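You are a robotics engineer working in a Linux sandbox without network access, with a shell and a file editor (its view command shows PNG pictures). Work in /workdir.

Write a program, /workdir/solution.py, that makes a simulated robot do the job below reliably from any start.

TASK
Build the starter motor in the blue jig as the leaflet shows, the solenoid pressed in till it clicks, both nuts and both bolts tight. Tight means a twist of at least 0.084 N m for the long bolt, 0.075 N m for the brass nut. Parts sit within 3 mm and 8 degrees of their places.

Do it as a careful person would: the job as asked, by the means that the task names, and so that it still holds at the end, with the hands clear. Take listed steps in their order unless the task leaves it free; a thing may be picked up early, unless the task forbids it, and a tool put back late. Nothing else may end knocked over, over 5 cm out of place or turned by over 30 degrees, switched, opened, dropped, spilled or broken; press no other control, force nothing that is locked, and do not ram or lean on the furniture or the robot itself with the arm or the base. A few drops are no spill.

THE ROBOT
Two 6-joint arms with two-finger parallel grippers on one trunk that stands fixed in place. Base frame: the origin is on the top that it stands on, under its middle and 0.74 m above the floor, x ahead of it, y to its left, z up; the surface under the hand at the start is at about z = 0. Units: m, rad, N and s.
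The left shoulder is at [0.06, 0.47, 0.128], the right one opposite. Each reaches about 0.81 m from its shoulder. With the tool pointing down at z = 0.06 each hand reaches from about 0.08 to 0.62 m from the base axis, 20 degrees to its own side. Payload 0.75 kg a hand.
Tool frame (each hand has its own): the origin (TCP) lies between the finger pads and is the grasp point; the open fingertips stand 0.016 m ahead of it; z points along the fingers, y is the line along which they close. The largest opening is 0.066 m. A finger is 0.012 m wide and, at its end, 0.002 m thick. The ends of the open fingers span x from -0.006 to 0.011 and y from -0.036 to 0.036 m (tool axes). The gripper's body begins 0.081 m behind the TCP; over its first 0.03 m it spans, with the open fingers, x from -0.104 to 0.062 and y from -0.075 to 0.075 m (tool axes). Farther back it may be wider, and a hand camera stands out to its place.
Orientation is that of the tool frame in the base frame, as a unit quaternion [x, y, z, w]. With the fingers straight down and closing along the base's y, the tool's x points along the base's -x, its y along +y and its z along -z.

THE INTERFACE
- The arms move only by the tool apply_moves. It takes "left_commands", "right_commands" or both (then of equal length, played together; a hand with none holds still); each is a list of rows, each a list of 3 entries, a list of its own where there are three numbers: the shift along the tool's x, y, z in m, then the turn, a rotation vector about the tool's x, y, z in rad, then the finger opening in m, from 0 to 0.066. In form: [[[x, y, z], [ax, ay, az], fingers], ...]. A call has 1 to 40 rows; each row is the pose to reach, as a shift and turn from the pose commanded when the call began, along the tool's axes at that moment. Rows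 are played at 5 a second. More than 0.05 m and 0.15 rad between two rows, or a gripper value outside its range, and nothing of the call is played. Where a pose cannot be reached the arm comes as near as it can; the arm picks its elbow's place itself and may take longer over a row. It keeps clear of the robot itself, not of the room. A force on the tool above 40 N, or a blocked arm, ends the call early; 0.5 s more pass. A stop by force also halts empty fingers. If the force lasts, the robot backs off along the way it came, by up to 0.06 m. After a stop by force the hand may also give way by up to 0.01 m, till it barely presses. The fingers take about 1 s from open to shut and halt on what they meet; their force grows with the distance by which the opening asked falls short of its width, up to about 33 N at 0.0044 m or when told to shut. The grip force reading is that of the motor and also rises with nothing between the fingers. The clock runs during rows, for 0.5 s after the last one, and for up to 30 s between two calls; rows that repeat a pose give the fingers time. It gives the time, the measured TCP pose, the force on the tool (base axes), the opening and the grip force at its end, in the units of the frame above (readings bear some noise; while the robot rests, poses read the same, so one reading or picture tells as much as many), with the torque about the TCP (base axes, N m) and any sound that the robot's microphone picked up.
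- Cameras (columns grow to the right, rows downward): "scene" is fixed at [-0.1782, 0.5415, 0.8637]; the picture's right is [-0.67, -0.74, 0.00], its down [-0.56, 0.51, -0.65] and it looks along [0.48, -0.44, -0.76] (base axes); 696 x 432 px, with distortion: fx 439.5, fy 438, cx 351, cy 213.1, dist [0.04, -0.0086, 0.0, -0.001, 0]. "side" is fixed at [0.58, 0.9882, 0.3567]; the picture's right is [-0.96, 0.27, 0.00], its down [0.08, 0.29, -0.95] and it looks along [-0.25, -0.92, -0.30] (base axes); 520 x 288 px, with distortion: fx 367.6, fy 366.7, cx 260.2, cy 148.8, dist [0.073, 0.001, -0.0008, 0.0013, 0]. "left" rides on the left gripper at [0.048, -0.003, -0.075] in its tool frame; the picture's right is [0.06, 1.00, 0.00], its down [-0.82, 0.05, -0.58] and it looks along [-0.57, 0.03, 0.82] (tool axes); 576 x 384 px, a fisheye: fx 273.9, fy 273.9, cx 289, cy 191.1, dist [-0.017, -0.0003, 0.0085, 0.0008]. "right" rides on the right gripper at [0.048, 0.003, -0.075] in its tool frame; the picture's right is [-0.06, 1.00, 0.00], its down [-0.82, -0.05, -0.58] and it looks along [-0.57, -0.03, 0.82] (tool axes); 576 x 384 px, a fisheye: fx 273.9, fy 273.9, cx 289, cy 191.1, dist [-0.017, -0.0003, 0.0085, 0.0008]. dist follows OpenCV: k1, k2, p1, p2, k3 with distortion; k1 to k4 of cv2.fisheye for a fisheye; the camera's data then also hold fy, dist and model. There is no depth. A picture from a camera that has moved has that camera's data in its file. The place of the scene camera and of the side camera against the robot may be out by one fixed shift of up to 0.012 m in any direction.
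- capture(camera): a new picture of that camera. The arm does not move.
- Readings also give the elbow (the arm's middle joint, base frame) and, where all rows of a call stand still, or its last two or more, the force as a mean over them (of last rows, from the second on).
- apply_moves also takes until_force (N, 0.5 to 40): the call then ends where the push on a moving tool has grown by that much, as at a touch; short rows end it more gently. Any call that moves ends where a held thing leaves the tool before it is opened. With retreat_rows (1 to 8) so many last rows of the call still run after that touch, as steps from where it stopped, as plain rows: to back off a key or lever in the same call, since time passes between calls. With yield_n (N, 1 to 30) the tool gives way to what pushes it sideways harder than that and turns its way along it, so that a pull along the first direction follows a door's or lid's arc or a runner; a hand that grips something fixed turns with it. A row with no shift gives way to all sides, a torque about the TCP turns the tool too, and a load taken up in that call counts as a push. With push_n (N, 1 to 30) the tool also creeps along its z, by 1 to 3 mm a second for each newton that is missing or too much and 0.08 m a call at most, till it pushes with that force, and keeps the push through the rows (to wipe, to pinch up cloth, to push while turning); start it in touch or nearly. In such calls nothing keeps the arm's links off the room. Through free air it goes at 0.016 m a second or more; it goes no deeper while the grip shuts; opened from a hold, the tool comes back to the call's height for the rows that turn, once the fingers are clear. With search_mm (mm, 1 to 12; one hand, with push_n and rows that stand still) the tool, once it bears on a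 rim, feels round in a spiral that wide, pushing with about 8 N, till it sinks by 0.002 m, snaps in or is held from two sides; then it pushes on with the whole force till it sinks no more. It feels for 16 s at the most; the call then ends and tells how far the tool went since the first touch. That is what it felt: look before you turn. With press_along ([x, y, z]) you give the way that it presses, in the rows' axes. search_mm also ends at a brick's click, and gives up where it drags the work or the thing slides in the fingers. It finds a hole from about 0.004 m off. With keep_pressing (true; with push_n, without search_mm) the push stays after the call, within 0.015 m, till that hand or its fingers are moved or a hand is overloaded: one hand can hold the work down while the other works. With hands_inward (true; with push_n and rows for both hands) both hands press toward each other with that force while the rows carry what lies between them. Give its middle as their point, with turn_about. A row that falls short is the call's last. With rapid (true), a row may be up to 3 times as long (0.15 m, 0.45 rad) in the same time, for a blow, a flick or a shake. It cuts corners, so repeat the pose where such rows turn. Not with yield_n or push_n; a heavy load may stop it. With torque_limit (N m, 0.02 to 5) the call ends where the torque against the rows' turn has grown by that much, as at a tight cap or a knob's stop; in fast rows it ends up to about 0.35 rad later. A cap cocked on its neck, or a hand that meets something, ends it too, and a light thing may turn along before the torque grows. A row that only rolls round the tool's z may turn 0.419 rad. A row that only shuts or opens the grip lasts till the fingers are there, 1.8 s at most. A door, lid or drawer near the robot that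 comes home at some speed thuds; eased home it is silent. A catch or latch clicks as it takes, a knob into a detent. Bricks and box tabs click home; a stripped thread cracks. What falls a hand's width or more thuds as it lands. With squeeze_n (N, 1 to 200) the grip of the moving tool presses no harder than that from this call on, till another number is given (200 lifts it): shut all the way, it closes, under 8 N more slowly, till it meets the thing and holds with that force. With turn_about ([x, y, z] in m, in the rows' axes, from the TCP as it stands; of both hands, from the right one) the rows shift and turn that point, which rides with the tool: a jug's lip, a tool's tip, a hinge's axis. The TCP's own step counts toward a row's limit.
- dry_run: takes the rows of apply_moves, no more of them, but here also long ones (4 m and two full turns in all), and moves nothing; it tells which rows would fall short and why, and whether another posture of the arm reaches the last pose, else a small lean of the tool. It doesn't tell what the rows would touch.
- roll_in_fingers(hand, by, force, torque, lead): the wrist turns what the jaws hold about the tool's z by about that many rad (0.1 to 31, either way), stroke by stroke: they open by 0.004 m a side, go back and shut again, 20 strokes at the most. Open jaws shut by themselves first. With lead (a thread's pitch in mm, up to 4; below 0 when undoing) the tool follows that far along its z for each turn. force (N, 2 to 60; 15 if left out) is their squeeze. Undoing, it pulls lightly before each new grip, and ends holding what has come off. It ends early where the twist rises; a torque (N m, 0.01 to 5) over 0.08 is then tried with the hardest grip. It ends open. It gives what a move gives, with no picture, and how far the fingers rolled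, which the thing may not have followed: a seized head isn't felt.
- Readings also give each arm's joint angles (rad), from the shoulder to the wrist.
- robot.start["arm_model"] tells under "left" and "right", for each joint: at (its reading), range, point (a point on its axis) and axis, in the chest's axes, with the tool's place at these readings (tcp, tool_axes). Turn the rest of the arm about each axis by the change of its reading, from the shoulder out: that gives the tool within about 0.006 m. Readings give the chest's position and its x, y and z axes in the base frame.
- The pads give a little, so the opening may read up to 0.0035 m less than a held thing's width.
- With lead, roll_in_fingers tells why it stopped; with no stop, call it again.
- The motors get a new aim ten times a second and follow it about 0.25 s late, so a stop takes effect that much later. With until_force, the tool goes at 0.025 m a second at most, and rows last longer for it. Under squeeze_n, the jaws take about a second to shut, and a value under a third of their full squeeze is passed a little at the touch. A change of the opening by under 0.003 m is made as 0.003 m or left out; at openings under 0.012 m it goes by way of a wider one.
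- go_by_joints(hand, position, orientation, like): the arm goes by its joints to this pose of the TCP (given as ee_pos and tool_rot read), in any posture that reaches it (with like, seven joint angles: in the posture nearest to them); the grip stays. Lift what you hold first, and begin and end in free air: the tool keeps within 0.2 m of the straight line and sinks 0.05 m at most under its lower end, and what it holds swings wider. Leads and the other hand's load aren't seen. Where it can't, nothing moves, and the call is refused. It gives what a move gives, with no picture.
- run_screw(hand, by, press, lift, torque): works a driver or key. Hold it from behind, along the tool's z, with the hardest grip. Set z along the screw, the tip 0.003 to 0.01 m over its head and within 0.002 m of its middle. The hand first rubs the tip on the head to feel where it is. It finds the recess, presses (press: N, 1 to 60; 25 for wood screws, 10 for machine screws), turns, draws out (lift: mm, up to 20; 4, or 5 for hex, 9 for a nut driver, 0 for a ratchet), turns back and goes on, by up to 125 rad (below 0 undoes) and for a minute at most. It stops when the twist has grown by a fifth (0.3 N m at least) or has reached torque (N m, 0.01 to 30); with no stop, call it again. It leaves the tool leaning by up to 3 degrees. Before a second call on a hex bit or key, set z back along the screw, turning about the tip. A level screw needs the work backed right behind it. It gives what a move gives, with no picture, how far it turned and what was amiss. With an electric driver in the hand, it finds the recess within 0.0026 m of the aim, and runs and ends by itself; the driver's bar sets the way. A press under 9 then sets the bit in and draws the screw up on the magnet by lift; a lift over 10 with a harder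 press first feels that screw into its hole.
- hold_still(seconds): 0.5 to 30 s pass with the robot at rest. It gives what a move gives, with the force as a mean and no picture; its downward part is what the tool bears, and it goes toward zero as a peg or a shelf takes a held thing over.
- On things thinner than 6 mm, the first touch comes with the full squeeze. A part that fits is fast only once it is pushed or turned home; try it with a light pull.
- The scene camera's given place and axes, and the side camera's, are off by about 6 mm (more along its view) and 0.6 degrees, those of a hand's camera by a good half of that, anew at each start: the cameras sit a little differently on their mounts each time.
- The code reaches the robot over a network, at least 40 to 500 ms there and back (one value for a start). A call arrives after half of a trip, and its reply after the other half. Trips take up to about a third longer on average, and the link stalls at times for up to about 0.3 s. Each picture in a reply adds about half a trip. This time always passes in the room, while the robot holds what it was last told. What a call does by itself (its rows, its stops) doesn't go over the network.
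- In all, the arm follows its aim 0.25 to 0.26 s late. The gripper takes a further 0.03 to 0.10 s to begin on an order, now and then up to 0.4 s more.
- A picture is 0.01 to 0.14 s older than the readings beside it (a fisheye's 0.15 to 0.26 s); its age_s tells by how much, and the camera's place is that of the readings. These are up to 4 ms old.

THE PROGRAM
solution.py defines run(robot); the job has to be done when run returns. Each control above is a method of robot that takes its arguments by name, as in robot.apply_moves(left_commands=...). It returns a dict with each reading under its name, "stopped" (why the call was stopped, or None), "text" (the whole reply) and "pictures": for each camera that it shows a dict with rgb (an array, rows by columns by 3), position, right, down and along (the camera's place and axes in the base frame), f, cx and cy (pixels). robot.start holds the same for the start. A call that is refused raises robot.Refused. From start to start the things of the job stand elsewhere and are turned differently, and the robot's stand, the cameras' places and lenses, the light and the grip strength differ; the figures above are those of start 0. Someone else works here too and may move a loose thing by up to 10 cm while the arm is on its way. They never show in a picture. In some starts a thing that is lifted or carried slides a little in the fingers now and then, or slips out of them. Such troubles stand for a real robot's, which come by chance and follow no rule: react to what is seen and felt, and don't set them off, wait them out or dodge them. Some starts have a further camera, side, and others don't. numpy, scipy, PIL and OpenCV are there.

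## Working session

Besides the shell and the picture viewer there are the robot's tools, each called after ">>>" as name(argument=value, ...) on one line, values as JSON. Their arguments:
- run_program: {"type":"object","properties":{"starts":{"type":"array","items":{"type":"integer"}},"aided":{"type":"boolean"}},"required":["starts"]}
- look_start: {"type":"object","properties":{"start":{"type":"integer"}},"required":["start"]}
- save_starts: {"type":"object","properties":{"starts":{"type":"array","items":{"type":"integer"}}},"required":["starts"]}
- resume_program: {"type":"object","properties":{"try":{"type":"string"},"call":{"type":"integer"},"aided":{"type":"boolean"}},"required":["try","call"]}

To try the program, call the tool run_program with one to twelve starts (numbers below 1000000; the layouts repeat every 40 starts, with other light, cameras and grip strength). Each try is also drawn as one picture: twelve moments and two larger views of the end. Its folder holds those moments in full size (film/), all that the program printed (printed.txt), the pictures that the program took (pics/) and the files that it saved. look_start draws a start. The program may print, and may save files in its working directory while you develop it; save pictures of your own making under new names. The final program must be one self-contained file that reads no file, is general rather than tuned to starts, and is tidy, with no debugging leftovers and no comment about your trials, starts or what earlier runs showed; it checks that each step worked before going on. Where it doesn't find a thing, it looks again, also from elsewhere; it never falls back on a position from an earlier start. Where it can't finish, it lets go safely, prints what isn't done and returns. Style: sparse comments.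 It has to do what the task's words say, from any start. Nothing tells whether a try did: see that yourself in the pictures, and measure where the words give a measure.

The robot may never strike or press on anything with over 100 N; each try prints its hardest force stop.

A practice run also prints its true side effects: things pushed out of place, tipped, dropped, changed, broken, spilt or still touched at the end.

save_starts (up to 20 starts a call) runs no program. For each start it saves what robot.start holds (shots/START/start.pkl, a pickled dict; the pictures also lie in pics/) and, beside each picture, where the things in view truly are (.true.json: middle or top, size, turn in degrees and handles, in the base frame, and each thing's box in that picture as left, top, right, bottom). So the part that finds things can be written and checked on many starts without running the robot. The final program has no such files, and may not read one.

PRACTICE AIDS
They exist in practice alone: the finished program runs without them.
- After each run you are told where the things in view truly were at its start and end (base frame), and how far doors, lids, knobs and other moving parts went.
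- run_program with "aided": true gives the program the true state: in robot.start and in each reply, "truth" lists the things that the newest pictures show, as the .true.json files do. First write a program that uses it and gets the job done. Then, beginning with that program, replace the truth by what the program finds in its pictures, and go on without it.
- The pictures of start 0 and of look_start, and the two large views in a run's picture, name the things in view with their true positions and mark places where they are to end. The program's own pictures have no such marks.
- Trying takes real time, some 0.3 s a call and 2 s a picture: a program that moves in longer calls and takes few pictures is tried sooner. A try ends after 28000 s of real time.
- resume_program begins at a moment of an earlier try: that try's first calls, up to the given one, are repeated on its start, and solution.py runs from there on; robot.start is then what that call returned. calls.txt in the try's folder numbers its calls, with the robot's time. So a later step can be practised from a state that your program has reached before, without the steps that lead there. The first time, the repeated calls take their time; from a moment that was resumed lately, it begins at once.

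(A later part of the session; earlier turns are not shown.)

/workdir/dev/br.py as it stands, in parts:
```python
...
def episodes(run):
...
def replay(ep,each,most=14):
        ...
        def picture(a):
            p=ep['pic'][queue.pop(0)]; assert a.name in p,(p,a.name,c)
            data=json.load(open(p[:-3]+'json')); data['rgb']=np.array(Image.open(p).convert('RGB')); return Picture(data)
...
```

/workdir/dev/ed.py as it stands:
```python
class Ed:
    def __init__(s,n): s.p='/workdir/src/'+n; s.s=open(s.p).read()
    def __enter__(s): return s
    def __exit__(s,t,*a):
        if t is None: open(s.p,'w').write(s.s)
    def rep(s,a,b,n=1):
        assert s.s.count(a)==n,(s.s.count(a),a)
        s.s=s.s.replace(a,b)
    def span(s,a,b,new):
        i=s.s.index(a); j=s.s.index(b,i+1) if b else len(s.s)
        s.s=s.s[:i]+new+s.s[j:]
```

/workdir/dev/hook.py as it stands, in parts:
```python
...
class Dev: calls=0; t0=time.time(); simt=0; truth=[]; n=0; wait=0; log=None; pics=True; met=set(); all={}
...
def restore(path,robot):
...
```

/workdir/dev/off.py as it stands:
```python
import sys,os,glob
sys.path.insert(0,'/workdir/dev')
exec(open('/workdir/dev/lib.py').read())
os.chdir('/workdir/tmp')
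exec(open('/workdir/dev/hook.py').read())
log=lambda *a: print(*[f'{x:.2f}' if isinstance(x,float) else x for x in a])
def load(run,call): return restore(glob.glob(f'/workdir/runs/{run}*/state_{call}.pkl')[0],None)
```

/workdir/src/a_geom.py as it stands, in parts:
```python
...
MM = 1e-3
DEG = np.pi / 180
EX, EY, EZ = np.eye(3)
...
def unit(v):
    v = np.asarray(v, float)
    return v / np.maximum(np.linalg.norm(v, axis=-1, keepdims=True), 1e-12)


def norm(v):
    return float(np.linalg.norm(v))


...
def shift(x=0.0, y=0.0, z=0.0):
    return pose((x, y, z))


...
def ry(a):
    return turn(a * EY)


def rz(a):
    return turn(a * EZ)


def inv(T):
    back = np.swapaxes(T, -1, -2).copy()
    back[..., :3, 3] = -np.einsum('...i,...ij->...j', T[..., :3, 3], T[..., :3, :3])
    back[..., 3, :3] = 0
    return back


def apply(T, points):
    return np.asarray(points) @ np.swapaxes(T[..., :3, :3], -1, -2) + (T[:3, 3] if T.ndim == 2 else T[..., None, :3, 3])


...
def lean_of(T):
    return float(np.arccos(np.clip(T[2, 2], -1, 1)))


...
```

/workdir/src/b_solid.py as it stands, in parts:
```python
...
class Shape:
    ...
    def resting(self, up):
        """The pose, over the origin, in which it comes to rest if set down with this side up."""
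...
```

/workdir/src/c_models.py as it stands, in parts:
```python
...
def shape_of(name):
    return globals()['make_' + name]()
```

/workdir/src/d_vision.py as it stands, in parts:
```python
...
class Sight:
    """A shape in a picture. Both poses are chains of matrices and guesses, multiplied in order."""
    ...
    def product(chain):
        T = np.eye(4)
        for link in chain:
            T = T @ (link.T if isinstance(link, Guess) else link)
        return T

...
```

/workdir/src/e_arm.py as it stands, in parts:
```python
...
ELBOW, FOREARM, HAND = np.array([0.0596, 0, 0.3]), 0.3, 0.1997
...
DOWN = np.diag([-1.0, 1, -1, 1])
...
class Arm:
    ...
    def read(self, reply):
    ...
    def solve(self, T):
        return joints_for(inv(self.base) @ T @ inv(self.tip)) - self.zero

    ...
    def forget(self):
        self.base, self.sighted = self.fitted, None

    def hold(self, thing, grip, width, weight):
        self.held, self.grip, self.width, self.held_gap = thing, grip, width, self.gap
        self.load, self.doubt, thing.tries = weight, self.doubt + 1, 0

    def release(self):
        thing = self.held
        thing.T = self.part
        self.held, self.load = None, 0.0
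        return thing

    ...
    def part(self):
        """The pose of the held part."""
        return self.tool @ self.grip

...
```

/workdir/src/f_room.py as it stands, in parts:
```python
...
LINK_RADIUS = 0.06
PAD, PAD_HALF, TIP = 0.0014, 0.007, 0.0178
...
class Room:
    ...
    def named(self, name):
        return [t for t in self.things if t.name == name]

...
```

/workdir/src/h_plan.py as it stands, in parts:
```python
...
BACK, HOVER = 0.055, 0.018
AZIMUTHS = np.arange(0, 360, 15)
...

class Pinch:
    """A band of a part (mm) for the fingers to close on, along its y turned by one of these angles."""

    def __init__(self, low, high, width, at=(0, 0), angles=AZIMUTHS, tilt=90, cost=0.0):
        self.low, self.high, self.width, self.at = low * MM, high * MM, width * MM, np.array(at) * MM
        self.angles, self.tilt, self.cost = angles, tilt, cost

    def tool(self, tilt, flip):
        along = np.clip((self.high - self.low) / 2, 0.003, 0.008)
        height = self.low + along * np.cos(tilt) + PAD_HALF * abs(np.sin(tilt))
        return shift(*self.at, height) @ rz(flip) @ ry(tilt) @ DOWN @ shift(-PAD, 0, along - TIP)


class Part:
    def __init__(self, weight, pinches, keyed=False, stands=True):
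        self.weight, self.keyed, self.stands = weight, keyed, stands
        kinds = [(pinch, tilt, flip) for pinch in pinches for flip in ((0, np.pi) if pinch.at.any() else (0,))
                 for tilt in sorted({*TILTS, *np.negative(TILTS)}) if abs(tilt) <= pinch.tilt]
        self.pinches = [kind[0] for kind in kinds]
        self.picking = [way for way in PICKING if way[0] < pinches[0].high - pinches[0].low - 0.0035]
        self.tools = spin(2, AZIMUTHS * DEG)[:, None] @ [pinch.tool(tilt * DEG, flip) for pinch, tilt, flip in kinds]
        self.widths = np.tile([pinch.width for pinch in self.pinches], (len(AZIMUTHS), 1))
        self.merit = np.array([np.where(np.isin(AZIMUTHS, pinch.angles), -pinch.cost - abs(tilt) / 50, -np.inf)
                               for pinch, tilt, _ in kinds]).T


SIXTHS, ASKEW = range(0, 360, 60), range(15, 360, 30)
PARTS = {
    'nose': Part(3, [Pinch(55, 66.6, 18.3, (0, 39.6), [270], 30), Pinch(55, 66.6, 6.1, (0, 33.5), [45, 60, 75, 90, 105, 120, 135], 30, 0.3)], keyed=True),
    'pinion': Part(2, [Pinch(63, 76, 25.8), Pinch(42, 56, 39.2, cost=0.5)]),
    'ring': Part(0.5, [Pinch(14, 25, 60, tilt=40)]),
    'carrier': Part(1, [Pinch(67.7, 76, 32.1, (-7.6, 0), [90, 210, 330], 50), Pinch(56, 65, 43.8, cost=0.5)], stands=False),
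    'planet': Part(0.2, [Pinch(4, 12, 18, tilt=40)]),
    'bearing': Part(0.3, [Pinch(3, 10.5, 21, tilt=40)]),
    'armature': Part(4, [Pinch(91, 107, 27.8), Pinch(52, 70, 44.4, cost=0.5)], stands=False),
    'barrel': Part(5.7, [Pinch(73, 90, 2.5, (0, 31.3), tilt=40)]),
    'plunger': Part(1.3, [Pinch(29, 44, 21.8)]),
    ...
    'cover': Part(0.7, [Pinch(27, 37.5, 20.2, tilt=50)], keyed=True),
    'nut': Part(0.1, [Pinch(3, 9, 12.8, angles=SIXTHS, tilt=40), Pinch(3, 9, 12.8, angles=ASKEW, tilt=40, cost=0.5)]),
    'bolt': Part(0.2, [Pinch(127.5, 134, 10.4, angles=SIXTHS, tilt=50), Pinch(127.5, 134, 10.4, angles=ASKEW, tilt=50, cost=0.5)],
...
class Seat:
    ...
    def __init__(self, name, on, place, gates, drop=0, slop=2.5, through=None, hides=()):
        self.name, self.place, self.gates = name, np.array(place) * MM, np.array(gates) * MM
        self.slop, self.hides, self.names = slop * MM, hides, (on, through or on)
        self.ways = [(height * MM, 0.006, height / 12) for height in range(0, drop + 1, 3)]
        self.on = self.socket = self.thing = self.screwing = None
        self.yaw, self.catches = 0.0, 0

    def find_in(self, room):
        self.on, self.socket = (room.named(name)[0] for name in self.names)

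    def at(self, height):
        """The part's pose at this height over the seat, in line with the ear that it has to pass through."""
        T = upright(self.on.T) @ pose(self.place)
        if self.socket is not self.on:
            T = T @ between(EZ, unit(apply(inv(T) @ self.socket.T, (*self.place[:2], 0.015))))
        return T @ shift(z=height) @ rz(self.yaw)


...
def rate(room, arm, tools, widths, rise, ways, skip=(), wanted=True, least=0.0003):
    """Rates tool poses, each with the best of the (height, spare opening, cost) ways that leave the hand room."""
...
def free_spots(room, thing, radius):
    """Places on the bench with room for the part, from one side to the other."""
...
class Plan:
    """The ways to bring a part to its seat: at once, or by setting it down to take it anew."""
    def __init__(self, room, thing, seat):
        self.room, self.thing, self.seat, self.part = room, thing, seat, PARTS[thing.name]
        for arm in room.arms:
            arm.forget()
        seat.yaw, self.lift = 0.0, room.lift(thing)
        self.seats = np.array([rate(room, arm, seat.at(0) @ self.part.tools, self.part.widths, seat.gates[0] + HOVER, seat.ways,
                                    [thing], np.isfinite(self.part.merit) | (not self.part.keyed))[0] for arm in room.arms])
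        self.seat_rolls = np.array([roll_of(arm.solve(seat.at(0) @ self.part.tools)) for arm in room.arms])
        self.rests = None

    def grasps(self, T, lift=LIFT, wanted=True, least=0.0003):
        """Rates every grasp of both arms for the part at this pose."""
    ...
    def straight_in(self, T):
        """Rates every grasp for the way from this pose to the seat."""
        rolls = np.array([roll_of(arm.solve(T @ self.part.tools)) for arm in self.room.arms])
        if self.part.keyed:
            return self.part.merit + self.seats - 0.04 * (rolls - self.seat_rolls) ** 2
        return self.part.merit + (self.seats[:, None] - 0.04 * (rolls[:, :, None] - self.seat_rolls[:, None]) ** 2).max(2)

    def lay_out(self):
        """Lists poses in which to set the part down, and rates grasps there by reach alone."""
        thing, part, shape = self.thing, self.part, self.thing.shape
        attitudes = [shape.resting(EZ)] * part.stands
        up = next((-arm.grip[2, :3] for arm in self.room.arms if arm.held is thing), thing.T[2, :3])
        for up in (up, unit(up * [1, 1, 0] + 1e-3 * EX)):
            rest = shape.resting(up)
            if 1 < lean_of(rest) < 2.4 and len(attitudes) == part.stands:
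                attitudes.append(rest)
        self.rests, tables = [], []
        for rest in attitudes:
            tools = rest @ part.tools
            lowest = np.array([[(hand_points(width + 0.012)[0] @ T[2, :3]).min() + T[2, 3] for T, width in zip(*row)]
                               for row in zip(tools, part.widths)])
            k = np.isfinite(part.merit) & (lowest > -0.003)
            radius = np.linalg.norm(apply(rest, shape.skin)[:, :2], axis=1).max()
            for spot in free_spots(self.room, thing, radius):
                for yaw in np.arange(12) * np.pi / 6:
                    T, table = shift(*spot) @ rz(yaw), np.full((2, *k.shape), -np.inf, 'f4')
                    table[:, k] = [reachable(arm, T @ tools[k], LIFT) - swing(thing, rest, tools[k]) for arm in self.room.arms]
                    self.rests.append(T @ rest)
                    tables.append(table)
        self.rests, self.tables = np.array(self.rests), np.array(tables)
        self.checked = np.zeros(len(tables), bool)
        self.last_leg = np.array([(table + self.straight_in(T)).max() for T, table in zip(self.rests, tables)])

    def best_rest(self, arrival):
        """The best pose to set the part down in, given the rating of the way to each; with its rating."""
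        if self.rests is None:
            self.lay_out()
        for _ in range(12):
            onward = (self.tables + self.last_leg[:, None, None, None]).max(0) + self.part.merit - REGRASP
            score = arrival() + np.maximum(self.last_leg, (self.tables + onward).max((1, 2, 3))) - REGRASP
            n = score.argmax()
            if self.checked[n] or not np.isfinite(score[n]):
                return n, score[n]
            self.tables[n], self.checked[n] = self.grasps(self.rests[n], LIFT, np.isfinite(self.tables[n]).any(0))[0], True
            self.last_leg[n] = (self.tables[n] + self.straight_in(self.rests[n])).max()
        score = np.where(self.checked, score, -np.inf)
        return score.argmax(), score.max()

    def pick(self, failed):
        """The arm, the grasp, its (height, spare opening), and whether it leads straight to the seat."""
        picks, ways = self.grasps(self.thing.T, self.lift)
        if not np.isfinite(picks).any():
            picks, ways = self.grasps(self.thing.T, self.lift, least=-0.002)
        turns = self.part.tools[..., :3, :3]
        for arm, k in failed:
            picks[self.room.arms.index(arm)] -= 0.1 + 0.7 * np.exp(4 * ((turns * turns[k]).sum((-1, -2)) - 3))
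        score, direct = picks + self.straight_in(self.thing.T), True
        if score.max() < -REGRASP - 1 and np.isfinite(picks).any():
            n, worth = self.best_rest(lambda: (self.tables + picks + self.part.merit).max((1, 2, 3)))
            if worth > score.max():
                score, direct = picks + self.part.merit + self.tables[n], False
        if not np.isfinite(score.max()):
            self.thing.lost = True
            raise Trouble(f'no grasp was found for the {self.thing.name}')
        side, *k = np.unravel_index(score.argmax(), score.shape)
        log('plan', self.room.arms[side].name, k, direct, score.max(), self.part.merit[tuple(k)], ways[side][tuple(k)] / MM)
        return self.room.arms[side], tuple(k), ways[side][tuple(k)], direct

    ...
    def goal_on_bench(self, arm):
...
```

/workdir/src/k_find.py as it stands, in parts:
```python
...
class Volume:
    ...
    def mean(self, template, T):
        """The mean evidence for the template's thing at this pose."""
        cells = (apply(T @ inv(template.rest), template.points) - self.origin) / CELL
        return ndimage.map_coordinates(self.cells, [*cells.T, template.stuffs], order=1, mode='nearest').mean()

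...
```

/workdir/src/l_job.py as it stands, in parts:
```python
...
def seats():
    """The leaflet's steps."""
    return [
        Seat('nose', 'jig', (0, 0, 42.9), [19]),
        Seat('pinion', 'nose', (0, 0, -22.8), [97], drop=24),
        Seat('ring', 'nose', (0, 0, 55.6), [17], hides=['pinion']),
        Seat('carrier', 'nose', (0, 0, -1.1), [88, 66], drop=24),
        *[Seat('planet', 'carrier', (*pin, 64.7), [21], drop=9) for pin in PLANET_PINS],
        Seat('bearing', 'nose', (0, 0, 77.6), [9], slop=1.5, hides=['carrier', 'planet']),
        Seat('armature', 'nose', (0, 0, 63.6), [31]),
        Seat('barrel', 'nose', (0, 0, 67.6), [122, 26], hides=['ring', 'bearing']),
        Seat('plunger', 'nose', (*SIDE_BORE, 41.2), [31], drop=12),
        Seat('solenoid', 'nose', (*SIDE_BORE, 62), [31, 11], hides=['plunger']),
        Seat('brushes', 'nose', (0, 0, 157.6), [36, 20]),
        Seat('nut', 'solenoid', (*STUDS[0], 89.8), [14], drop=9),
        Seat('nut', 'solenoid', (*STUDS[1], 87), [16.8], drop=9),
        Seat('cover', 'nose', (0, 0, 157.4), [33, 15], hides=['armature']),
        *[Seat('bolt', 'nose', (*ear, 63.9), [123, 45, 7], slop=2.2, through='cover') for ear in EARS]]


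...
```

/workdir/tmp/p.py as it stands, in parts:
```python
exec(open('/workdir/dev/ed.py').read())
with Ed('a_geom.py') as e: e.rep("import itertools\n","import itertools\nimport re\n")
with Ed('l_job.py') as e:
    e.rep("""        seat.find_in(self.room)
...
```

```bash
cd /workdir; cp -r src tmp/src_bak8; cat > tmp/e1.py <<'EOF'
exec(open('/workdir/dev/ed.py').read())
with Ed('h_plan.py') as e:
    e.span('class Pinch:','class Part:','''class Pinch:
    """A band of a part (mm), from where the fingertips end, to close on along its y turned by one of these angles."""

    def __init__(self, end, back, width, at=(0, 0), angles=AZIMUTHS, tilt=90, cost=0.0):
        self.end, self.length, self.width = shift(*np.r_[at, end] * MM) @ ry(np.pi * (back < end)), abs(back - end) * MM, width * MM
        self.angles, self.tilt, self.cost, self.flips = angles, tilt, cost, (0, np.pi) if any(at) else (0,)

    def tool(self, tilt, flip):
        along = np.clip(self.length / 2, 0.003, 0.008)
        height = along * np.cos(tilt) + PAD_HALF * abs(np.sin(tilt))
        return self.end @ shift(z=height) @ rz(flip) @ ry(tilt) @ DOWN @ shift(-PAD, 0, along - TIP)


''')
    e.rep("for flip in ((0, np.pi) if pinch.at.any() else (0,))","for flip in pinch.flips")
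    e.rep("pinches[0].high - pinches[0].low - 0.0035","pinches[0].length - 0.0035")
    e.rep("[270], 30), Pinch(55, 66.6, 6.1, (0, 33.5), [45, 60, 75, 90, 105, 120, 135], 30, 0.3)], keyed=True),",
          "[270], 50), Pinch(55, 66.6, 6.1, (0, 33.5), range(45, 136, 15), 50, 0.3),\n                     Pinch(11, 0, 49.4, tilt=50)], keyed=True),")
    e.rep("Pinch(42, 56, 39.2, cost=0.5)]),","Pinch(42, 56, 39.2, cost=0.5), Pinch(50, 36, 39.2, tilt=60)]),")
    e.rep("[Pinch(14, 25, 60, tilt=40)]","[Pinch(14, 25, 60, tilt=60), Pinch(11, 0, 60, tilt=60)]")
    e.rep("Pinch(56, 65, 43.8, cost=0.5)], stands=False),","Pinch(56, 65, 43.8, cost=0.5), Pinch(42, 26, 11, tilt=60)],\n                    stands=False),")
    e.rep("[Pinch(4, 12, 18, tilt=40)]","[Pinch(4, 12, 18, tilt=60)]")
    e.rep("(0, 31.3), tilt=40)]","(0, 31.3), tilt=50)]")
    e.rep("[Pinch(3, 9, 12.8, angles=SIXTHS, tilt=40), Pinch(3, 9, 12.8, angles=ASKEW, tilt=40, cost=0.5)]","[Pinch(3, 9, 12.8, angles=SIXTHS, tilt=50), Pinch(3, 9, 12.8, angles=ASKEW, tilt=50, cost=0.5),\n                      Pinch(5, -1, 16.6, tilt=50)]")
    e.rep("""        self.rests = None

    def grasps""","""        self.rests, self.up = None, next((-arm.grip[2, :3] for arm in room.arms if arm.held is thing), thing.T[2, :3])

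    def grasps""")
    e.rep("""        up = next((-arm.grip[2, :3] for arm in self.room.arms if arm.held is thing), thing.T[2, :3])
        for up in (up, unit(up * [1, 1, 0] + 1e-3 * EX)):""","""        for up in (self.up, unit(self.up * [1, 1, 0] + 1e-3 * EX)):""")
    e.rep("k = np.isfinite(part.merit) & (lowest > -0.003)","k = np.isfinite(part.merit) & (lowest > -0.003) & (tools[..., 2, 3] - HAND * tools[..., 2, 2] > LINK_RADIUS)")
    e.rep("for _ in range(12):\n            onward","for _ in range(40):\n            onward")
    e.rep("""        score, direct = picks + self.straight_in(self.thing.T), True
""","""        if self.up[2] < -0.7:
            slanted = picks.max(0) - 9 * (turns[..., 2, 2] > 0.8)
            self.up = -turns[np.unravel_index(slanted.argmax(), slanted.shape)][:, 2]
        score, direct = picks + self.straight_in(self.thing.T), True
""")
EOF
python3 tmp/e1.py; cat dev/lib.py; cat > dev/pl1.py <<'EOF'
exec(open('/workdir/dev/off.py').read())
import time
def chain(job,name,T=None,steps=4):
    room=job.room; seat=next(s for a,s in job.todo if s.name==name and a=='place'); seat.find_in(room)
    thing=next(t for t in room.named(name) if not t.seated)
    if T is not None: thing.T=T
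    thing.lost=False
    for i in range(steps):
        t=time.time(); plan=Plan(room,thing,seat)
        try: arm,k,way,direct=plan.pick([])
        except Trouble as e: print('  FAIL',e,f'{time.time()-t:.1f}s'); return False
        tool=thing.T@plan.part.tools[k]
        print(f'  {name} lean {lean_of(thing.T)/DEG:.0f} at',thing.middle/MM,arm.name,'tool lean',round(lean_of(tool@DOWN)/DEG),direct,f'{time.time()-t:.1f}s')
        if direct: return True
        arm.q=arm.solve(shift(z=0.03)@tool); arm.hold(thing,inv(plan.part.tools[k]),plan.part.widths[k],1)
        try: goal,_=plan.goal_on_bench(arm)
        except Trouble as e: print('  FAIL',e); arm.release(); return False
        print('   set down with tool lean',round(lean_of(goal@inv(arm.grip)@DOWN)/DEG))
        arm.release(); thing.T=goal; arm.q=np.array([-0.2 * arm.side, -0.45, 1.9, 0, 1.3, 0])
    return False
if __name__=='__main__':
    log=lambda *a:None
    chain(load('056_start147',133),'pinion')
    chain(load('056_start146',235),'carrier',shift(0.321,0.4225)@shape_of('carrier').resting(-EZ))
    chain(load('056_start129',158),'pinion',shift(0.26,0.102)@shape_of('pinion').resting(-EZ))
EOF
python3 dev/pl1.py
```

```text
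import glob,pickle,json,time,sys,os
for _f in sorted(glob.glob('/workdir/src/[a-y]_*.py')): exec(compile(open(_f).read(),_f,'exec'))
np.set_printoptions(precision=2,suppress=True,linewidth=170)
from util import save,tile,start,truth,loadpic
def crop(pic,M,shape,n=300,half=None,marks=(),gamma=0.75,centre=None):
    c=apply(M,shape.middle if centre is None else centre); half=half or shape.radius*1.0
    d=unit(c); up=M[:3,2]
    if abs(d@up)>0.97: up=np.array([0,1.,0])
    r=unit(np.cross(d,up)); dn=np.cross(d,r); f=half/norm(c)
    u,v=np.meshgrid(np.linspace(-f,f,n),np.linspace(-f,f,n))
    uv=pic.pixels(d+u[...,None]*r+v[...,None]*dn).astype('f4')
    im=(255*(cv2.remap(pic.rgb,uv,None,cv2.INTER_CUBIC)/255.)**gamma).astype(np.uint8)
    for P,col in marks:
        q=np.c_[P@r,P@dn]/(P@d)[:,None]; q=((q/f+1)/2*(n-1)).round().astype(int)
        q=q[((q>=0)&(q<n-1)).all(1)]; im[q[:,1],q[:,0]]=col; im[q[:,1],q[:,0]+1]=col
    return im
def draw(s,n=300,**kw):
    M=s.relative(); k=outline(s.picture,s.shape,M,[(sh,inv(s.product(s.camera))@s.product(ch)) for sh,ch in s.screens],most=3000)
    return crop(s.picture,M,s.shape,n,marks=[(apply(M,s.shape.points[k]),(255,0,0))],**kw)
def label(im,t):
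    cv2.putText(im,str(t),(2,12),0,0.42,(0,0,0),3); cv2.putText(im,str(t),(2,12),0,0.42,(255,255,0),1); return im
  pinion lean 88 at [560.9 285.3  17.1] left tool lean 15 False 69.9s
   set down with tool lean 90
  pinion lean 0 at [590. 330.  38.] left tool lean 20 True 10.1s
  FAIL no grasp was found for the carrier 11.1s
  pinion lean 180 at [260. 102.  38.] left tool lean 50 False 44.1s
   set down with tool lean 45
  pinion lean 90 at [303.2 154.2  19.6] left tool lean 50 True 18.6s
```

```bash
cd /workdir; cat > tmp/t1.py <<'EOF'
__name__='x'
exec(open('/workdir/dev/pl1.py').read())
job=load('056_start146',235); room=job.room
seat=next(s for a,s in job.todo if s.name=='carrier'); seat.find_in(room); thing=room.named('carrier')[0]
thing.T=shift(0.321,0.4225)@shape_of('carrier').resting(-EZ); print(thing.T, thing.middle)
plan=Plan(room,thing,seat); picks,ways=plan.grasps(thing.T,plan.lift)
print(plan.lift,np.isfinite(picks).sum((0,1)))
print([ (t.name,(t.middle/MM).round()) for t in room.things if norm(t.middle-thing.middle)<0.15])
try: plan.pick([])
except Trouble as e: print(e)
print(plan.up,plan.rests is None or (len(plan.rests),lean_of(plan.rests[0])/DEG,np.isfinite(plan.tables).sum((0,1,2)),plan.last_leg.max()))
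EOF
python3 tmp/t1.py
```

```text
[[ 1.   0.   0.   0.3]
 [ 0.  -1.  -0.   0.4]
 [ 0.   0.  -1.   0.1]
 [ 0.   0.   0.   1. ]] [0.3 0.4 0. ]
0.03 [ 0  0  0  0  0  0  0  0  0  0  0  0  0  0  0  0  0  0  0  0  0  0  0  0  0  0  0  0  0  0  0  0  0  0  0  0  0  0  0 15 18 19 22 22 22 23 23 23 23 21 15 15]
[('carrier', array([321., 423.,  38.]))]
no grasp was found for the carrier
[-0.3 -0.6 -0.8] (132, 136.4632934269556, array([   0,    0,    0,    0,    0,    0,    0,    0,    0,    0,    0,    0,    0,    0,    0,    0,    0,    0,    0,    0,    0,    0,  444,    0,    0,    0,    0,
          0,    0,    0,    0,    0,    0,    0,    0,    0,    0,  259,  491, 1341, 1639, 1801, 2216, 2381, 2525, 2645, 2634, 2223, 1819, 1701, 1498, 1299]), np.float64(-inf))
```

```bash
cd /workdir; cat > tmp/e1.py <<'EOF'
exec(open('/workdir/dev/ed.py').read())
with Ed('h_plan.py') as e:
    e.rep("self.up = -turns[np.unravel_index(slanted.argmax(), slanted.shape)][:, 2]","self.up = unit(turns[np.unravel_index(slanted.argmax(), slanted.shape)][:, 2] * [-1, -1, 0] + 1e-3 * EX)")
EOF
python3 tmp/e1.py; cat > tmp/t1.py <<'EOF'
__name__='x'
exec(open('/workdir/dev/pl1.py').read())
log=lambda *a:None
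chain(load('056_start146',235),'carrier',shift(0.321,0.4225)@shape_of('carrier').resting(-EZ))
for name,up in (('ring',-EZ),('ring',EX),('nut',-EZ),('nut',EX),('planet',EX),('barrel',EX),('bolt',EX),('plunger',EX),('cover',EY),('cover',-EZ),('bearing',EX),('nose',-EZ),('nose',EY),('nose',EX),('nose',-EX)):
    call={'ring':383,'nut':936,'planet':501,'barrel':713,'bolt':1195,'plunger':773,'cover':1139,'bearing':635,'nose':90}[name]
    job=load('056_start129',call); t=next(t for t in job.room.named(name) if not t.seated)
    rest=shape_of(name).resting(up); spot=free_spots(job.room,t,t.shape.radius); spot=spot[np.linalg.norm(spot-(0.3,0.15),axis=1).argmin()]
    print(name,up); chain(job,name,shift(*spot)@rz(1.0)@rest)
EOF
python3 tmp/t1.py
```

```text
  carrier lean 180 at [321.  422.5  38.3] left tool lean 50 False 27.9s
   set down with tool lean 55
  carrier lean 75 at [285.4 321.6  15.2] left tool lean 66 True 10.4s
ring [-0. -0. -1.]
  ring lean 180 at [349.9 190.   12.5] left tool lean 30 False 19.0s
   set down with tool lean 60
  ring lean 90 at [388.4 407.4  30. ] left tool lean 64 True 1.4s
ring [1. 0. 0.]
  ring lean 90 at [348.4 187.4  30. ] left tool lean 61 True 1.6s
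nut [-0. -0. -1.]
  nut lean 180 at [360.  200.    4.5] left tool lean 40 False 6.4s
   set down with tool lean 42
  nut lean 98 at [ 240.2 -230.3    7.7] right tool lean 48 True 12.2s
nut [1. 0. 0.]
  nut lean 98 at [359.8 199.7   7.7] left tool lean 48 True 18.4s
planet [1. 0. 0.]
  planet lean 90 at [359.9 199.9   9.7] right tool lean 50 True 13.1s
barrel [1. 0. 0.]
  barrel lean 90 at [310.1 250.2  32.6] left tool lean 71 True 36.6s
bolt [1. 0. 0.]
  bolt lean 88 at [317.1 261.5   4.7] left tool lean 38 True 1.7s
plunger [1. 0. 0.]
  plunger lean 90 at [349.9 199.9  10.9] right tool lean 50 True 2.1s
cover [0. 1. 0.]
  cover lean 90 at [310.7 250.   35.4] right tool lean 53 True 0.7s
cover [-0. -0. -1.]
  FAIL no grasp was found for the cover 0.3s
bearing [1. 0. 0.]
  FAIL no grasp was found for the bearing 0.7s
nose [-0. -0. -1.]
  nose lean 178 at [ 590.6 -400.4   32.9] right tool lean 50 False 6.9s
   set down with tool lean 53
  nose lean 81 at [349.3 189.4  46.7] left tool lean 72 False 17.4s
   set down with tool lean 10
  nose lean 0 at [299.3 150.3  35.4] left tool lean 0 True 1.2s
nose [0. 1. 0.]
  nose lean 81 at [ 589.8 -399.1   46.7] right tool lean 50 False 2.1s
   set down with tool lean 40
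  nose lean 0 at [ 590.1 -400.8   35.4] right tool lean 0 True 1.0s
nose [1. 0. 0.]
  nose lean 178 at [ 590.6 -400.4   32.9] right tool lean 50 False 6.9s
   set down with tool lean 53
  nose lean 81 at [349.3 189.4  46.7] left tool lean 72 False 16.8s
   set down with tool lean 10
  nose lean 0 at [299.3 150.3  35.4] left tool lean 0 True 1.1s
nose [-1. -0. -0.]
  nose lean 33 at [ 590.4 -400.8   35.1] right tool lean 38 False 3.5s
   set down with tool lean 20
  nose lean 0 at [ 590.1 -400.8   35.4] right tool lean 0 True 1.0s
```

```bash
cd /workdir; cat > tmp/t1.py <<'EOF'
exec(open('/workdir/dev/off.py').read())
import re
log=lambda *a:None
for run in sorted(glob.glob('/workdir/runs/05[56]_start*')):
    calls=[int(m) for m in re.findall(r'\[(\d+) \d+s\] CHECKPOINT place planet',open(run+'/log.txt').read())]
    if len(calls)<3: continue
    out=[]
    for call in calls[1:3]:
        job=restore(f'{run}/state_{call}.pkl',None); room=job.room; seat=job.todo[0][1]; seat.find_in(room)
        thing=next(t for t in room.named('planet') if not t.seated)
        for end in (4,6):
            part=Part(0.2,[Pinch(end,12,18,tilt=40)]); res=None
            for a in room.arms: a.forget()
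            for h in range(0,11):
                s=np.array([rate(room,arm,seat.at(0)@part.tools,part.widths,seat.gates[0]+HOVER,[(h*MM,0.006,0)],[thing])[0]+part.merit for arm in room.arms])
                if s.max()>-1.6: res=(h,round(s.max(),1),int(np.isfinite(s).sum())); break
            out.append((end,res))
    print(run[-12:],out)
EOF
python3 tmp/t1.py; grep -h "insert" runs/056_start*/log.txt | head -0; for r in runs/056_start*; do awk '/CHECKPOINT place planet/{p=1} /CHECKPOINT place bearing/{p=0} p&&/insert /{printf "%s ", $0}' $r/log.txt | cut -c1-200; echo; done
```

```text
056_start128 [(4, (5, np.float64(-1.5), 2)), (6, (2, np.float64(-1.6), 2)), (4, (4, np.float64(-1.6), 2)), (6, (2, np.float64(-1.5), 4))]
056_start129 [(4, (4, np.float64(-1.6), 2)), (6, (2, np.float64(-1.5), 4)), (4, (5, np.float64(-1.6), 4)), (6, (3, np.float64(-1.5), 8))]
056_start132 [(4, (6, np.float64(-1.5), 4)), (6, (3, np.float64(-1.5), 4)), (4, (7, np.float64(-1.4), 7)), (6, (4, np.float64(-1.5), 4))]
056_start144 [(4, (10, np.float64(-0.9), 25)), (6, (8, np.float64(-0.9), 20)), (4, (5, np.float64(-1.5), 12)), (6, (2, np.float64(-1.6), 4))]
056_start147 [(4, (6, np.float64(-1.4), 4)), (6, (3, np.float64(-1.5), 4)), (4, (5, np.float64(-1.6), 6)), (6, (3, np.float64(-1.6), 6))]
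056_start148 [(4, (7, np.float64(-1.6), 4)), (6, (4, np.float64(-1.5), 6)), (4, (5, np.float64(-1.5), 8)), (6, (2, np.float64(-1.5), 4))]
056_start157 [(4, (6, np.float64(-1.4), 4)), (6, (3, np.float64(-1.6), 2)), (4, (4, np.float64(-1.6), 2)), (6, (2, np.float64(-1.5), 4))]
056_start158 [(4, (5, np.float64(-1.5), 4)), (6, (2, np.float64(-1.5), 4)), (4, (4, np.float64(-1.6), 2)), (6, (2, np.float64(-1.5), 6))]
[304 443s] insert -1.60 [9. 6.] [339 486s] insert -1.09 [9. 6.] [376 529s] insert -1.50 [9. 6.] 

[515 933s] insert -1.11 [9. 6.] [570 1006s] insert -0.83 [9. 6.] [612 1058s] insert -0.95 [9. 6.] 

[282 497s] insert -1.05 [9. 6.] [321 548s] insert -1.00 [9. 6.] [383 679s] insert -1.31 [9. 6.] 

[357 564s] insert -0.94 [9. 6.] [420 652s] insert -inf [0. 0.] [420 652s] insert -inf [0. 0.] [420 652s] insert -inf [0. 0.] [444 683s] insert -inf [0. 0.] [444 683s] insert -inf [0. 0.] [444 683s] in


[440 1115s] insert -1.54 [9. 6.] [472 1159s] insert -1.22 [9. 6.] [510 1213s] insert -1.35 [9. 6.] 

[319 511s] insert -1.22 [9. 6.] [354 554s] insert -1.48 [9. 6.] [393 600s] insert -0.89 [9. 6.] 

[490 751s] insert -0.80 [9. 6.] [558 860s] insert -0.85 [9. 6.] [601 912s] insert -1.63 [9. 6.] 

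[339 531s] insert -1.16 [9. 6.] [387 591s] insert -0.93 [9. 6.] [419 629s] insert -1.71 [9. 6.] 
```

```bash
cd /workdir; cat > tmp/e1.py <<'EOF'
exec(open('/workdir/dev/ed.py').read())
with Ed('h_plan.py') as e:
    e.rep("[Pinch(4, 12, 18, tilt=60)]","[Pinch(6, 12, 18, tilt=60)]")
    e.rep("for height in range(0, drop + 1, 3)]","for height in np.linspace(0, drop, drop // 3 + 1)]")
with Ed('l_job.py') as e:
    e.rep("[21], drop=9)","[21], drop=7)")
EOF
python3 tmp/e1.py; cat dev/br.py dev/b2.py; python3 dev/b2.py 6 147 148 | tail -80
```

```text
# replays the looks at held bolts
exec(open('/workdir/dev/off.py').read())
import re,json
from PIL import Image
def episodes(run):
    d=glob.glob(f'/workdir/runs/{run}*')[0]; L=open(d+'/log.txt',errors='ignore').read().split('\n')
    caps=[int(l.split()[0]) for l in open(d+'/calls.txt') if 'capture' in l]
    pics=sorted([f for f in glob.glob(d+'/pics/*.png') if not os.path.basename(f).startswith('000')],key=lambda f:int(os.path.basename(f).split('_')[0]))
    pic=dict(zip(caps,pics)); F=[]
    with open(d+'/follow.pkl','rb') as f:
        try:
            while 1: F.append(pickle.load(f))
        except EOFError: pass
    out=[]; ep=None
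    for l in L:
        m=re.match(r'\[(\d+) ',l)
        if not m: continue
        c=int(m[1])
        if 'CHECKPOINT' in l:
            ep=dict(run=run,call=c,ev=[],pic=pic,F=F,caps=caps) if 'place bolt' in l else None
            if ep: out.append(ep)
        elif ep is None: continue
        elif '] plan ' in l:
            if 'k' in ep: ep=None; continue
            ep['arm']=l.split()[3]; ep['k']=tuple(map(int,re.findall(r'int64\((\d+)\)',l)))
        elif '] gap ' in l: ep['gap']=float(l.split()[3])/1000
        elif '] held bolt' in l and not ep['ev']: ep['ev'].append((c,1,None))
        elif '] over bolt' in l:
            rest=l.split(']',2)[2]; n=len(rest.split('[')[0].split()); m=re.search(r'array\(\[(.*?)\]\), (\d+), ([\d.]+)',rest)
            ep['ev'].append((c,n,m and (np.array(eval(m[1])),int(m[2]),float(m[3]))))
    return [e for e in out if len(e['ev'])>1]
def replay(ep,each,most=14):
    job=load(ep['run'],ep['call']); room=job.room; seat=job.todo[0][1]; seat.find_in(room); f=job.fitter
    arm=next(a for a in room.arms if a.name==ep['arm']); other=room.other(arm); arm.forget(); other.forget()
    thing=min([t for t in room.named('bolt') if not t.seated],key=lambda t:norm(t.middle-seat.on.middle))
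    grasp=PARTS['bolt'].tools[ep['k']]
    if ep['gap']<0.0101: grasp=rz(-wrap(heading(grasp[:3,1])-np.pi/2,np.pi/3))@grasp
    arm.gap=ep['gap']; other.gap=OPEN; arm.hold(thing,inv(grasp),0.0104,0.2)
    def setq(c):
        for a in room.arms:
            r=[r for r in ep['F'] if r['name']==a.name and r['call']<c]
            if r and not np.array_equal(a.q,r[-1]['q1']): a.q=r[-1]['q1']
    for c,n,tr in ep['ev'][:most]:
        cs=[x for x in ep['caps'] if x<=c][-n:]; queue=list(cs); setq(cs[0])
        def picture(a):
            p=ep['pic'][queue.pop(0)]; assert a.name in p,(p,a.name,c)
            data=json.load(open(p[:-3]+'json')); data['rgb']=np.array(Image.open(p).convert('RGB')); return Picture(data)
        Arm.picture=picture; f.watch=lambda *a: setq(queue[0])
        Dev.calls=c
        if n==1: f.look_held(arm); continue
        kept=[]; st=Fitter.study
        def study(*a,**k): kept[:]=st(f,*a,**k); return list(kept)
        f.study=study
        try: (f.look_through if arm.foot[2]-seat.at(0)[2,3]<0.08 else f.look_over)(arm,seat,n==3)
        except IndexError: pass
        [setattr(x,'place',[arm.part]) for x in kept if x.thing is thing]; each(c,arm,seat,tr,kept)
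def strip(s,scale=3.2,half=11,z0=-10,z1=140):
    M=s.relative(); eye=inv(M)[:3,3]; side=unit(np.cross(EZ,eye))
    u,z=np.meshgrid(np.arange(-half,half,1/scale),np.arange(z1,z0,-1/scale))
    uv=s.picture.pixels(apply(M,(u[...,None]*side+z[...,None]*EZ)*MM)).astype('f4')
    im=(255*(cv2.remap(s.picture.rgb,uv,None,cv2.INTER_CUBIC)/255.)**0.8).astype(np.uint8)
    for x in (-2.5,2.5):
        im[int((z1-134)*scale):int(z1*scale):5,int(round((half+x)*scale))]=(255,0,0)
    for zz in (0,134): im[int((z1-zz)*scale),::5]=(255,0,0)
    im[:,0]=0
    return im
def sheet(strips,cols=28):
    strips=strips+[strips[0]*0]*(-len(strips)%cols)
    cv2.imwrite('/workdir/tmp/o.png',np.vstack([np.hstack(strips[i:i+cols]) for i in range(0,len(strips),cols)])[:,:,::-1])
exec(open('/workdir/dev/br.py').read())
Dev.pics=False; log=lambda *a:None; out=[]; N=int(sys.argv[1])
for run in sys.argv[2:]:
    for ep in episodes('056_start'+run)[:2]:
        n=[0]; print(run,ep['call'])
        def each(c,arm,seat,tr,sights):
            if arm.foot[2]-seat.at(0)[2,3]<0.02:
                n[0]+=1; print('  ',c,tw(inv(seat.at(0))@arm.part)[:5],'lean',round(lean_of(arm.part)/DEG,1),'true',tr and tr[1],'old',tr and tr[2],'head',apply(arm.grip,shape_of('head').middle)/MM)
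                for s in sights*(n[0]<=N):
                    if s.thing is arm.held: out.append(label(strip(s),f'{run if s.view.arm is arm else c}'))
        replay(ep,each,16)
sheet(out)
147 1092
   1143 [-3.5  3.5  6.8  1.5  2.7] lean 3.3 true 4 old 3.1 head [ 5.5  0.2 13.9]
   1151 [ 5.5 -4.8  6.8 -1.2 -3.4] lean 3.3 true 1 old 0.2 head [ 4.8 -0.  15.3]
   1155 [ 5.4 -4.7  0.9 -1.3 -3.5] lean 3.7 true 0 old 0.7 head [ 4.4  0.2 15.5]
147 1160
   1207 [-3.3  1.2  4.4  0.2  0.8] lean 1.7 true 1 old 2.3 head [-1.1 -0.1 17.7]
   1215 [ 3.1  2.6  6.5  2.3 -1.1] lean 2.5 true 3 old 0.7 head [-0.   0.1 15.6]
   1223 [ 2.4  2.4  7.3  2.  -0.9] lean 2.0 true 3 old 0.1 head [ 0.2 -0.1 15.1]
   1230 [-0.4  3.8  4.8  2.2  0.5] lean 2.3 true 3 old 0.7 head [-0.  -0.  15.3]
   1235 [1.7 2.5 9.2 2.3 0. ] lean 2.2 true 3 old 0.4 head [ 0.2  0.1 14.8]
   1242 [0.  3.4 6.1 2.5 1.5] lean 2.3 true 3 old 1.5 head [ 0.6 -0.  14.2]
   1247 [ 2.3  1.8 10.5  2.5  0.4] lean 2.2 true 3 old 0.1 head [ 0.9  0.1 13.5]
   1259 [1.  3.5 6.  2.9 1.1] lean 2.8 true 4 old 1.5 head [ 0.5  0.1 14.1]
   1264 [-2.1  4.7  9.4  3.1  3.1] lean 4.2 true 4 old 2.9 head [ 0.7  0.  13.9]
   1272 [-0.2  3.2  9.2  2.5  1.3] lean 2.6 true 3 old 0.9 head [ 0.3  0.  14.7]
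   1280 [0.1 3.  8.7 2.4 1.2] lean 2.6 true 3 old 1.0 head [ 0.3 -0.  14.7]
   1291 [0.2 3.1 6.3 2.7 1.4] lean 2.5 true 4 old 2.1 head [ 0.3 -0.1 14.4]
   1296 [0.  1.4 8.6 1.8 1. ] lean 1.7 true 3 old 1.3 head [ 0.2 -0.  14.8]
148 976
   1040 [ 0.4  1.   5.4 -0.7 -1.2] lean 0.8 true 1 old 1.2 head [-0.4 -0.3 19.1]
   1048 [-4.   2.3  6.4  2.7 -2. ] lean 2.0 true 2 old 0.5 head [-0.6 -0.3 19.6]
   1052 [-6.1  5.6  3.6  4.3 -3.4] lean 2.8 true 1 old 1.4 head [-1.1 -0.1 18.3]
   1057 [ 3.3 -3.3  9.1 -1.6  2. ] lean 2.7 true 0 old 1.4 head [ 0.1 -0.2 18.2]
   1062 [-1.9  1.1  3.8  2.2 -0.6] lean 0.8 true 1 old 0.5 head [-0.6  0.6 17.9]
   1067 [ 2.8 -1.6 10.5 -0.7  0.6] lean 1.3 true 1 old 1.6 head [-0.3  0.3 17.3]
   1074 [-4.7  5.3  7.9  5.3 -3.3] lean 3.3 true 3 old 0.5 head [-0.5  0.4 17.9]
   1083 [-6.8  1.8  3.1  6.3 -1.1] lean 2.5 true 2 old 1.7 head [-1.5 -0.1 18.8]
   1088 [ 0.5  1.9  7.9  0.2 -1.6] lean 1.2 true 1 old 0.9 head [-0.8  0.4 18. ]
   1096 [ 2.1 -2.3  6.2 -0.4  1. ] lean 1.1 true 2 old 0.1 head [-1.4  0.1 19.2]
   1105 [-6.3  1.6  3.   2.  -1.1] lean 0.9 true 1 old 4.0 head [-1.3 -0.  18.2]
148 1136
   1186 [4.2 0.8 8.7 2.1 0.4] lean 1.1 true 0 old 0.4 head [ 6.3 -0.2 16. ]
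   1191 [ 3.8  1.4 -1.4  2.6  0.5] lean 1.1 true 0 old 3.3 head [ 7.3 -0.  16.1]
```

View /workdir/tmp/o.png

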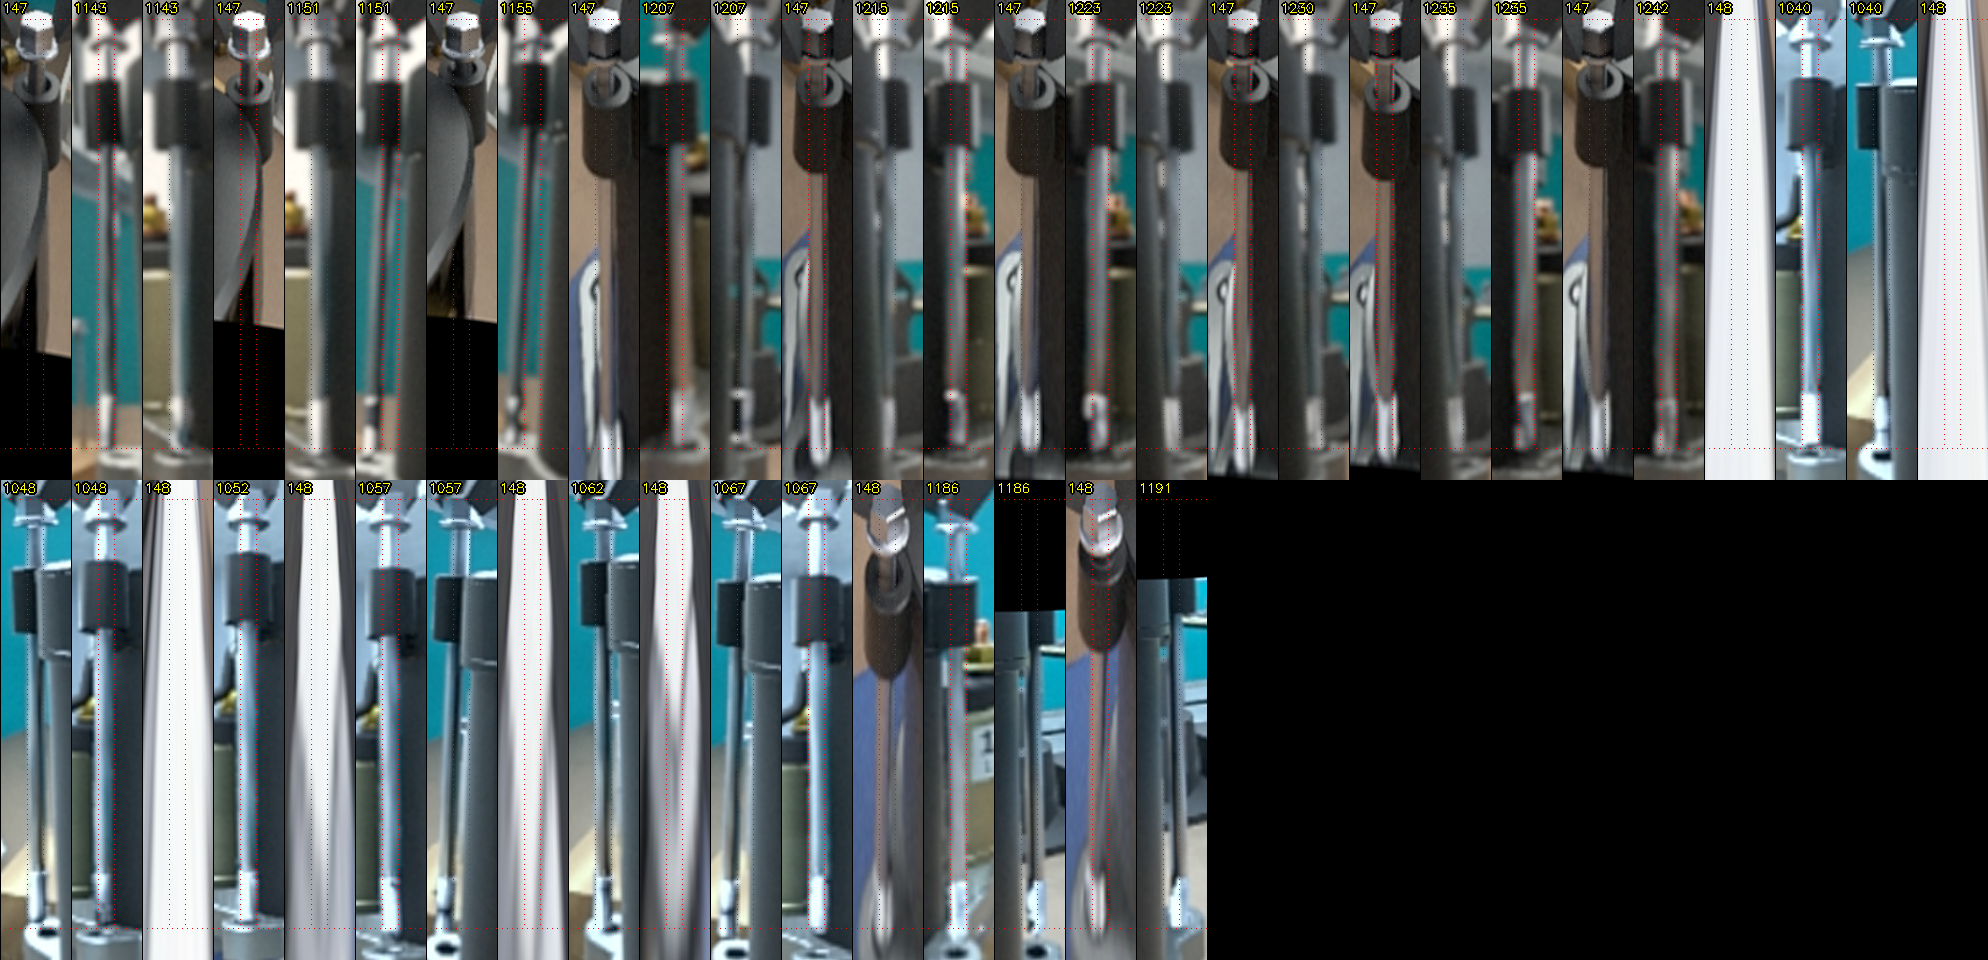

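```bash
cd /workdir; cat > dev/b3.py <<'EOF'
exec(open('/workdir/dev/br.py').read())
Dev.pics=False; log=lambda *a:None; P=[]
_to=thread_offset
def thread_offset(view,T,inside):
    M = inv(Sight.product(view.camera)) @ T
    side = unit(np.cross(EZ, inv(M)[:3, 3]))
    u, z = np.arange(-14, 14.1, 0.25), np.arange(-4,36,0.5)
    pixels = view.picture.pixels(apply(M, (u[:, None] * side + z[:, None, None] * EZ) * MM))
    if not any(p['id']==(cur[0],Dev.calls,view.q.tobytes()) for p in P[-3:]):
        P.append(dict(id=(cur[0],Dev.calls,view.q.tobytes()),rgb=cv2.remap(view.picture.rgb, pixels.astype('f4'), None, cv2.INTER_CUBIC),inward=side @ unit(apply(inv(T), inside) * [1, 1, 0]),h=T[2,3]))
    return _to(view,T,inside)
cur=[0]
for run in ['056_start'+s for s in '128 129 132 144 147 148 157'.split()]:
    for ep in episodes(run)[:2]:
        cur[0]=run[-3:]
        try: replay(ep,lambda *a:None,12)
        except Exception as e: print(run,e)
pickle.dump(P,open('/workdir/tmp/patches.pkl','wb')); print(len(P))
EOF
python3 dev/b3.py
cat > dev/b4.py <<'EOF'
import pickle,numpy as np,cv2,sys
from scipy import ndimage
P=pickle.load(open('/workdir/tmp/patches.pkl','rb')); U=np.arange(-14,14.1,0.25); Z=np.arange(-4,36,0.5)
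def find(p,W):
    u=U; k=((Z>=4.5)&(Z<16))|((Z>=18.5)&(Z<25)); z=Z[k]
    tone=np.sqrt(p['rgb'][k].min(-1).astype('f4'))
    slope = ndimage.gaussian_filter1d(tone, 2, order=1)
    slope = slope / (np.abs(slope) + 0.5)
    thread, shank = (rows.mean(0)[:, None] - rows.mean(0) for rows in (slope[z < 17], slope[z > 17]))
    step = ndimage.uniform_filter1d(tone[(z>12)&(z<17)].mean(0)-tone[z>17].mean(0), 18)
    mid=(np.arange(len(u))[:,None]+np.arange(len(u)))//2
    score = thread - 0.35 * np.maximum(shank, 0) - 0.0005 * (u[:, None] + u) ** 2 - 0.06 * (u - u[:, None] - 5) ** 2 + W*np.tanh(step/3)[mid]
    left, right = u[list(np.unravel_index(score.argmax(), score.shape))]
    return left,right,score.max()
out=[]
for p in P:
    a,b=find(p,0),find(p,float(sys.argv[1]))
    if len(sys.argv)>2 and abs(a[0]+a[1]-b[0]-b[1])<1.5 and min(a[2],b[2])>0.45: continue
    im=cv2.resize(p['rgb'][::-1],(84,120),interpolation=cv2.INTER_CUBIC); im=(255*(im/255.)**0.8).astype(np.uint8)
    for x in a[:2]: im[100:120,min(83,int((x+14)*3))]=(255,0,0)
    for x in b[:2]: im[30:100:3,min(83,int((x+14)*3))]=(0,255,0)
    cv2.putText(im,f"{p['id'][0]} {p['id'][1]}",(1,9),0,0.33,(255,255,0),1); cv2.putText(im,f"{a[2]:.1f} {b[2]:.1f}",(1,20),0,0.33,(255,255,0),1); im[:,0]=0; im[0]=0
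    out.append(im)
cols=22; print(len(out)); out+=[out[0]*0]*(-len(out)%cols)
cv2.imwrite('/workdir/tmp/o.png',np.vstack([np.hstack(out[i:i+cols]) for i in range(0,len(out),cols)])[:,:,::-1])
EOF
python3 dev/b4.py 0.6
```

```text
117
117
```

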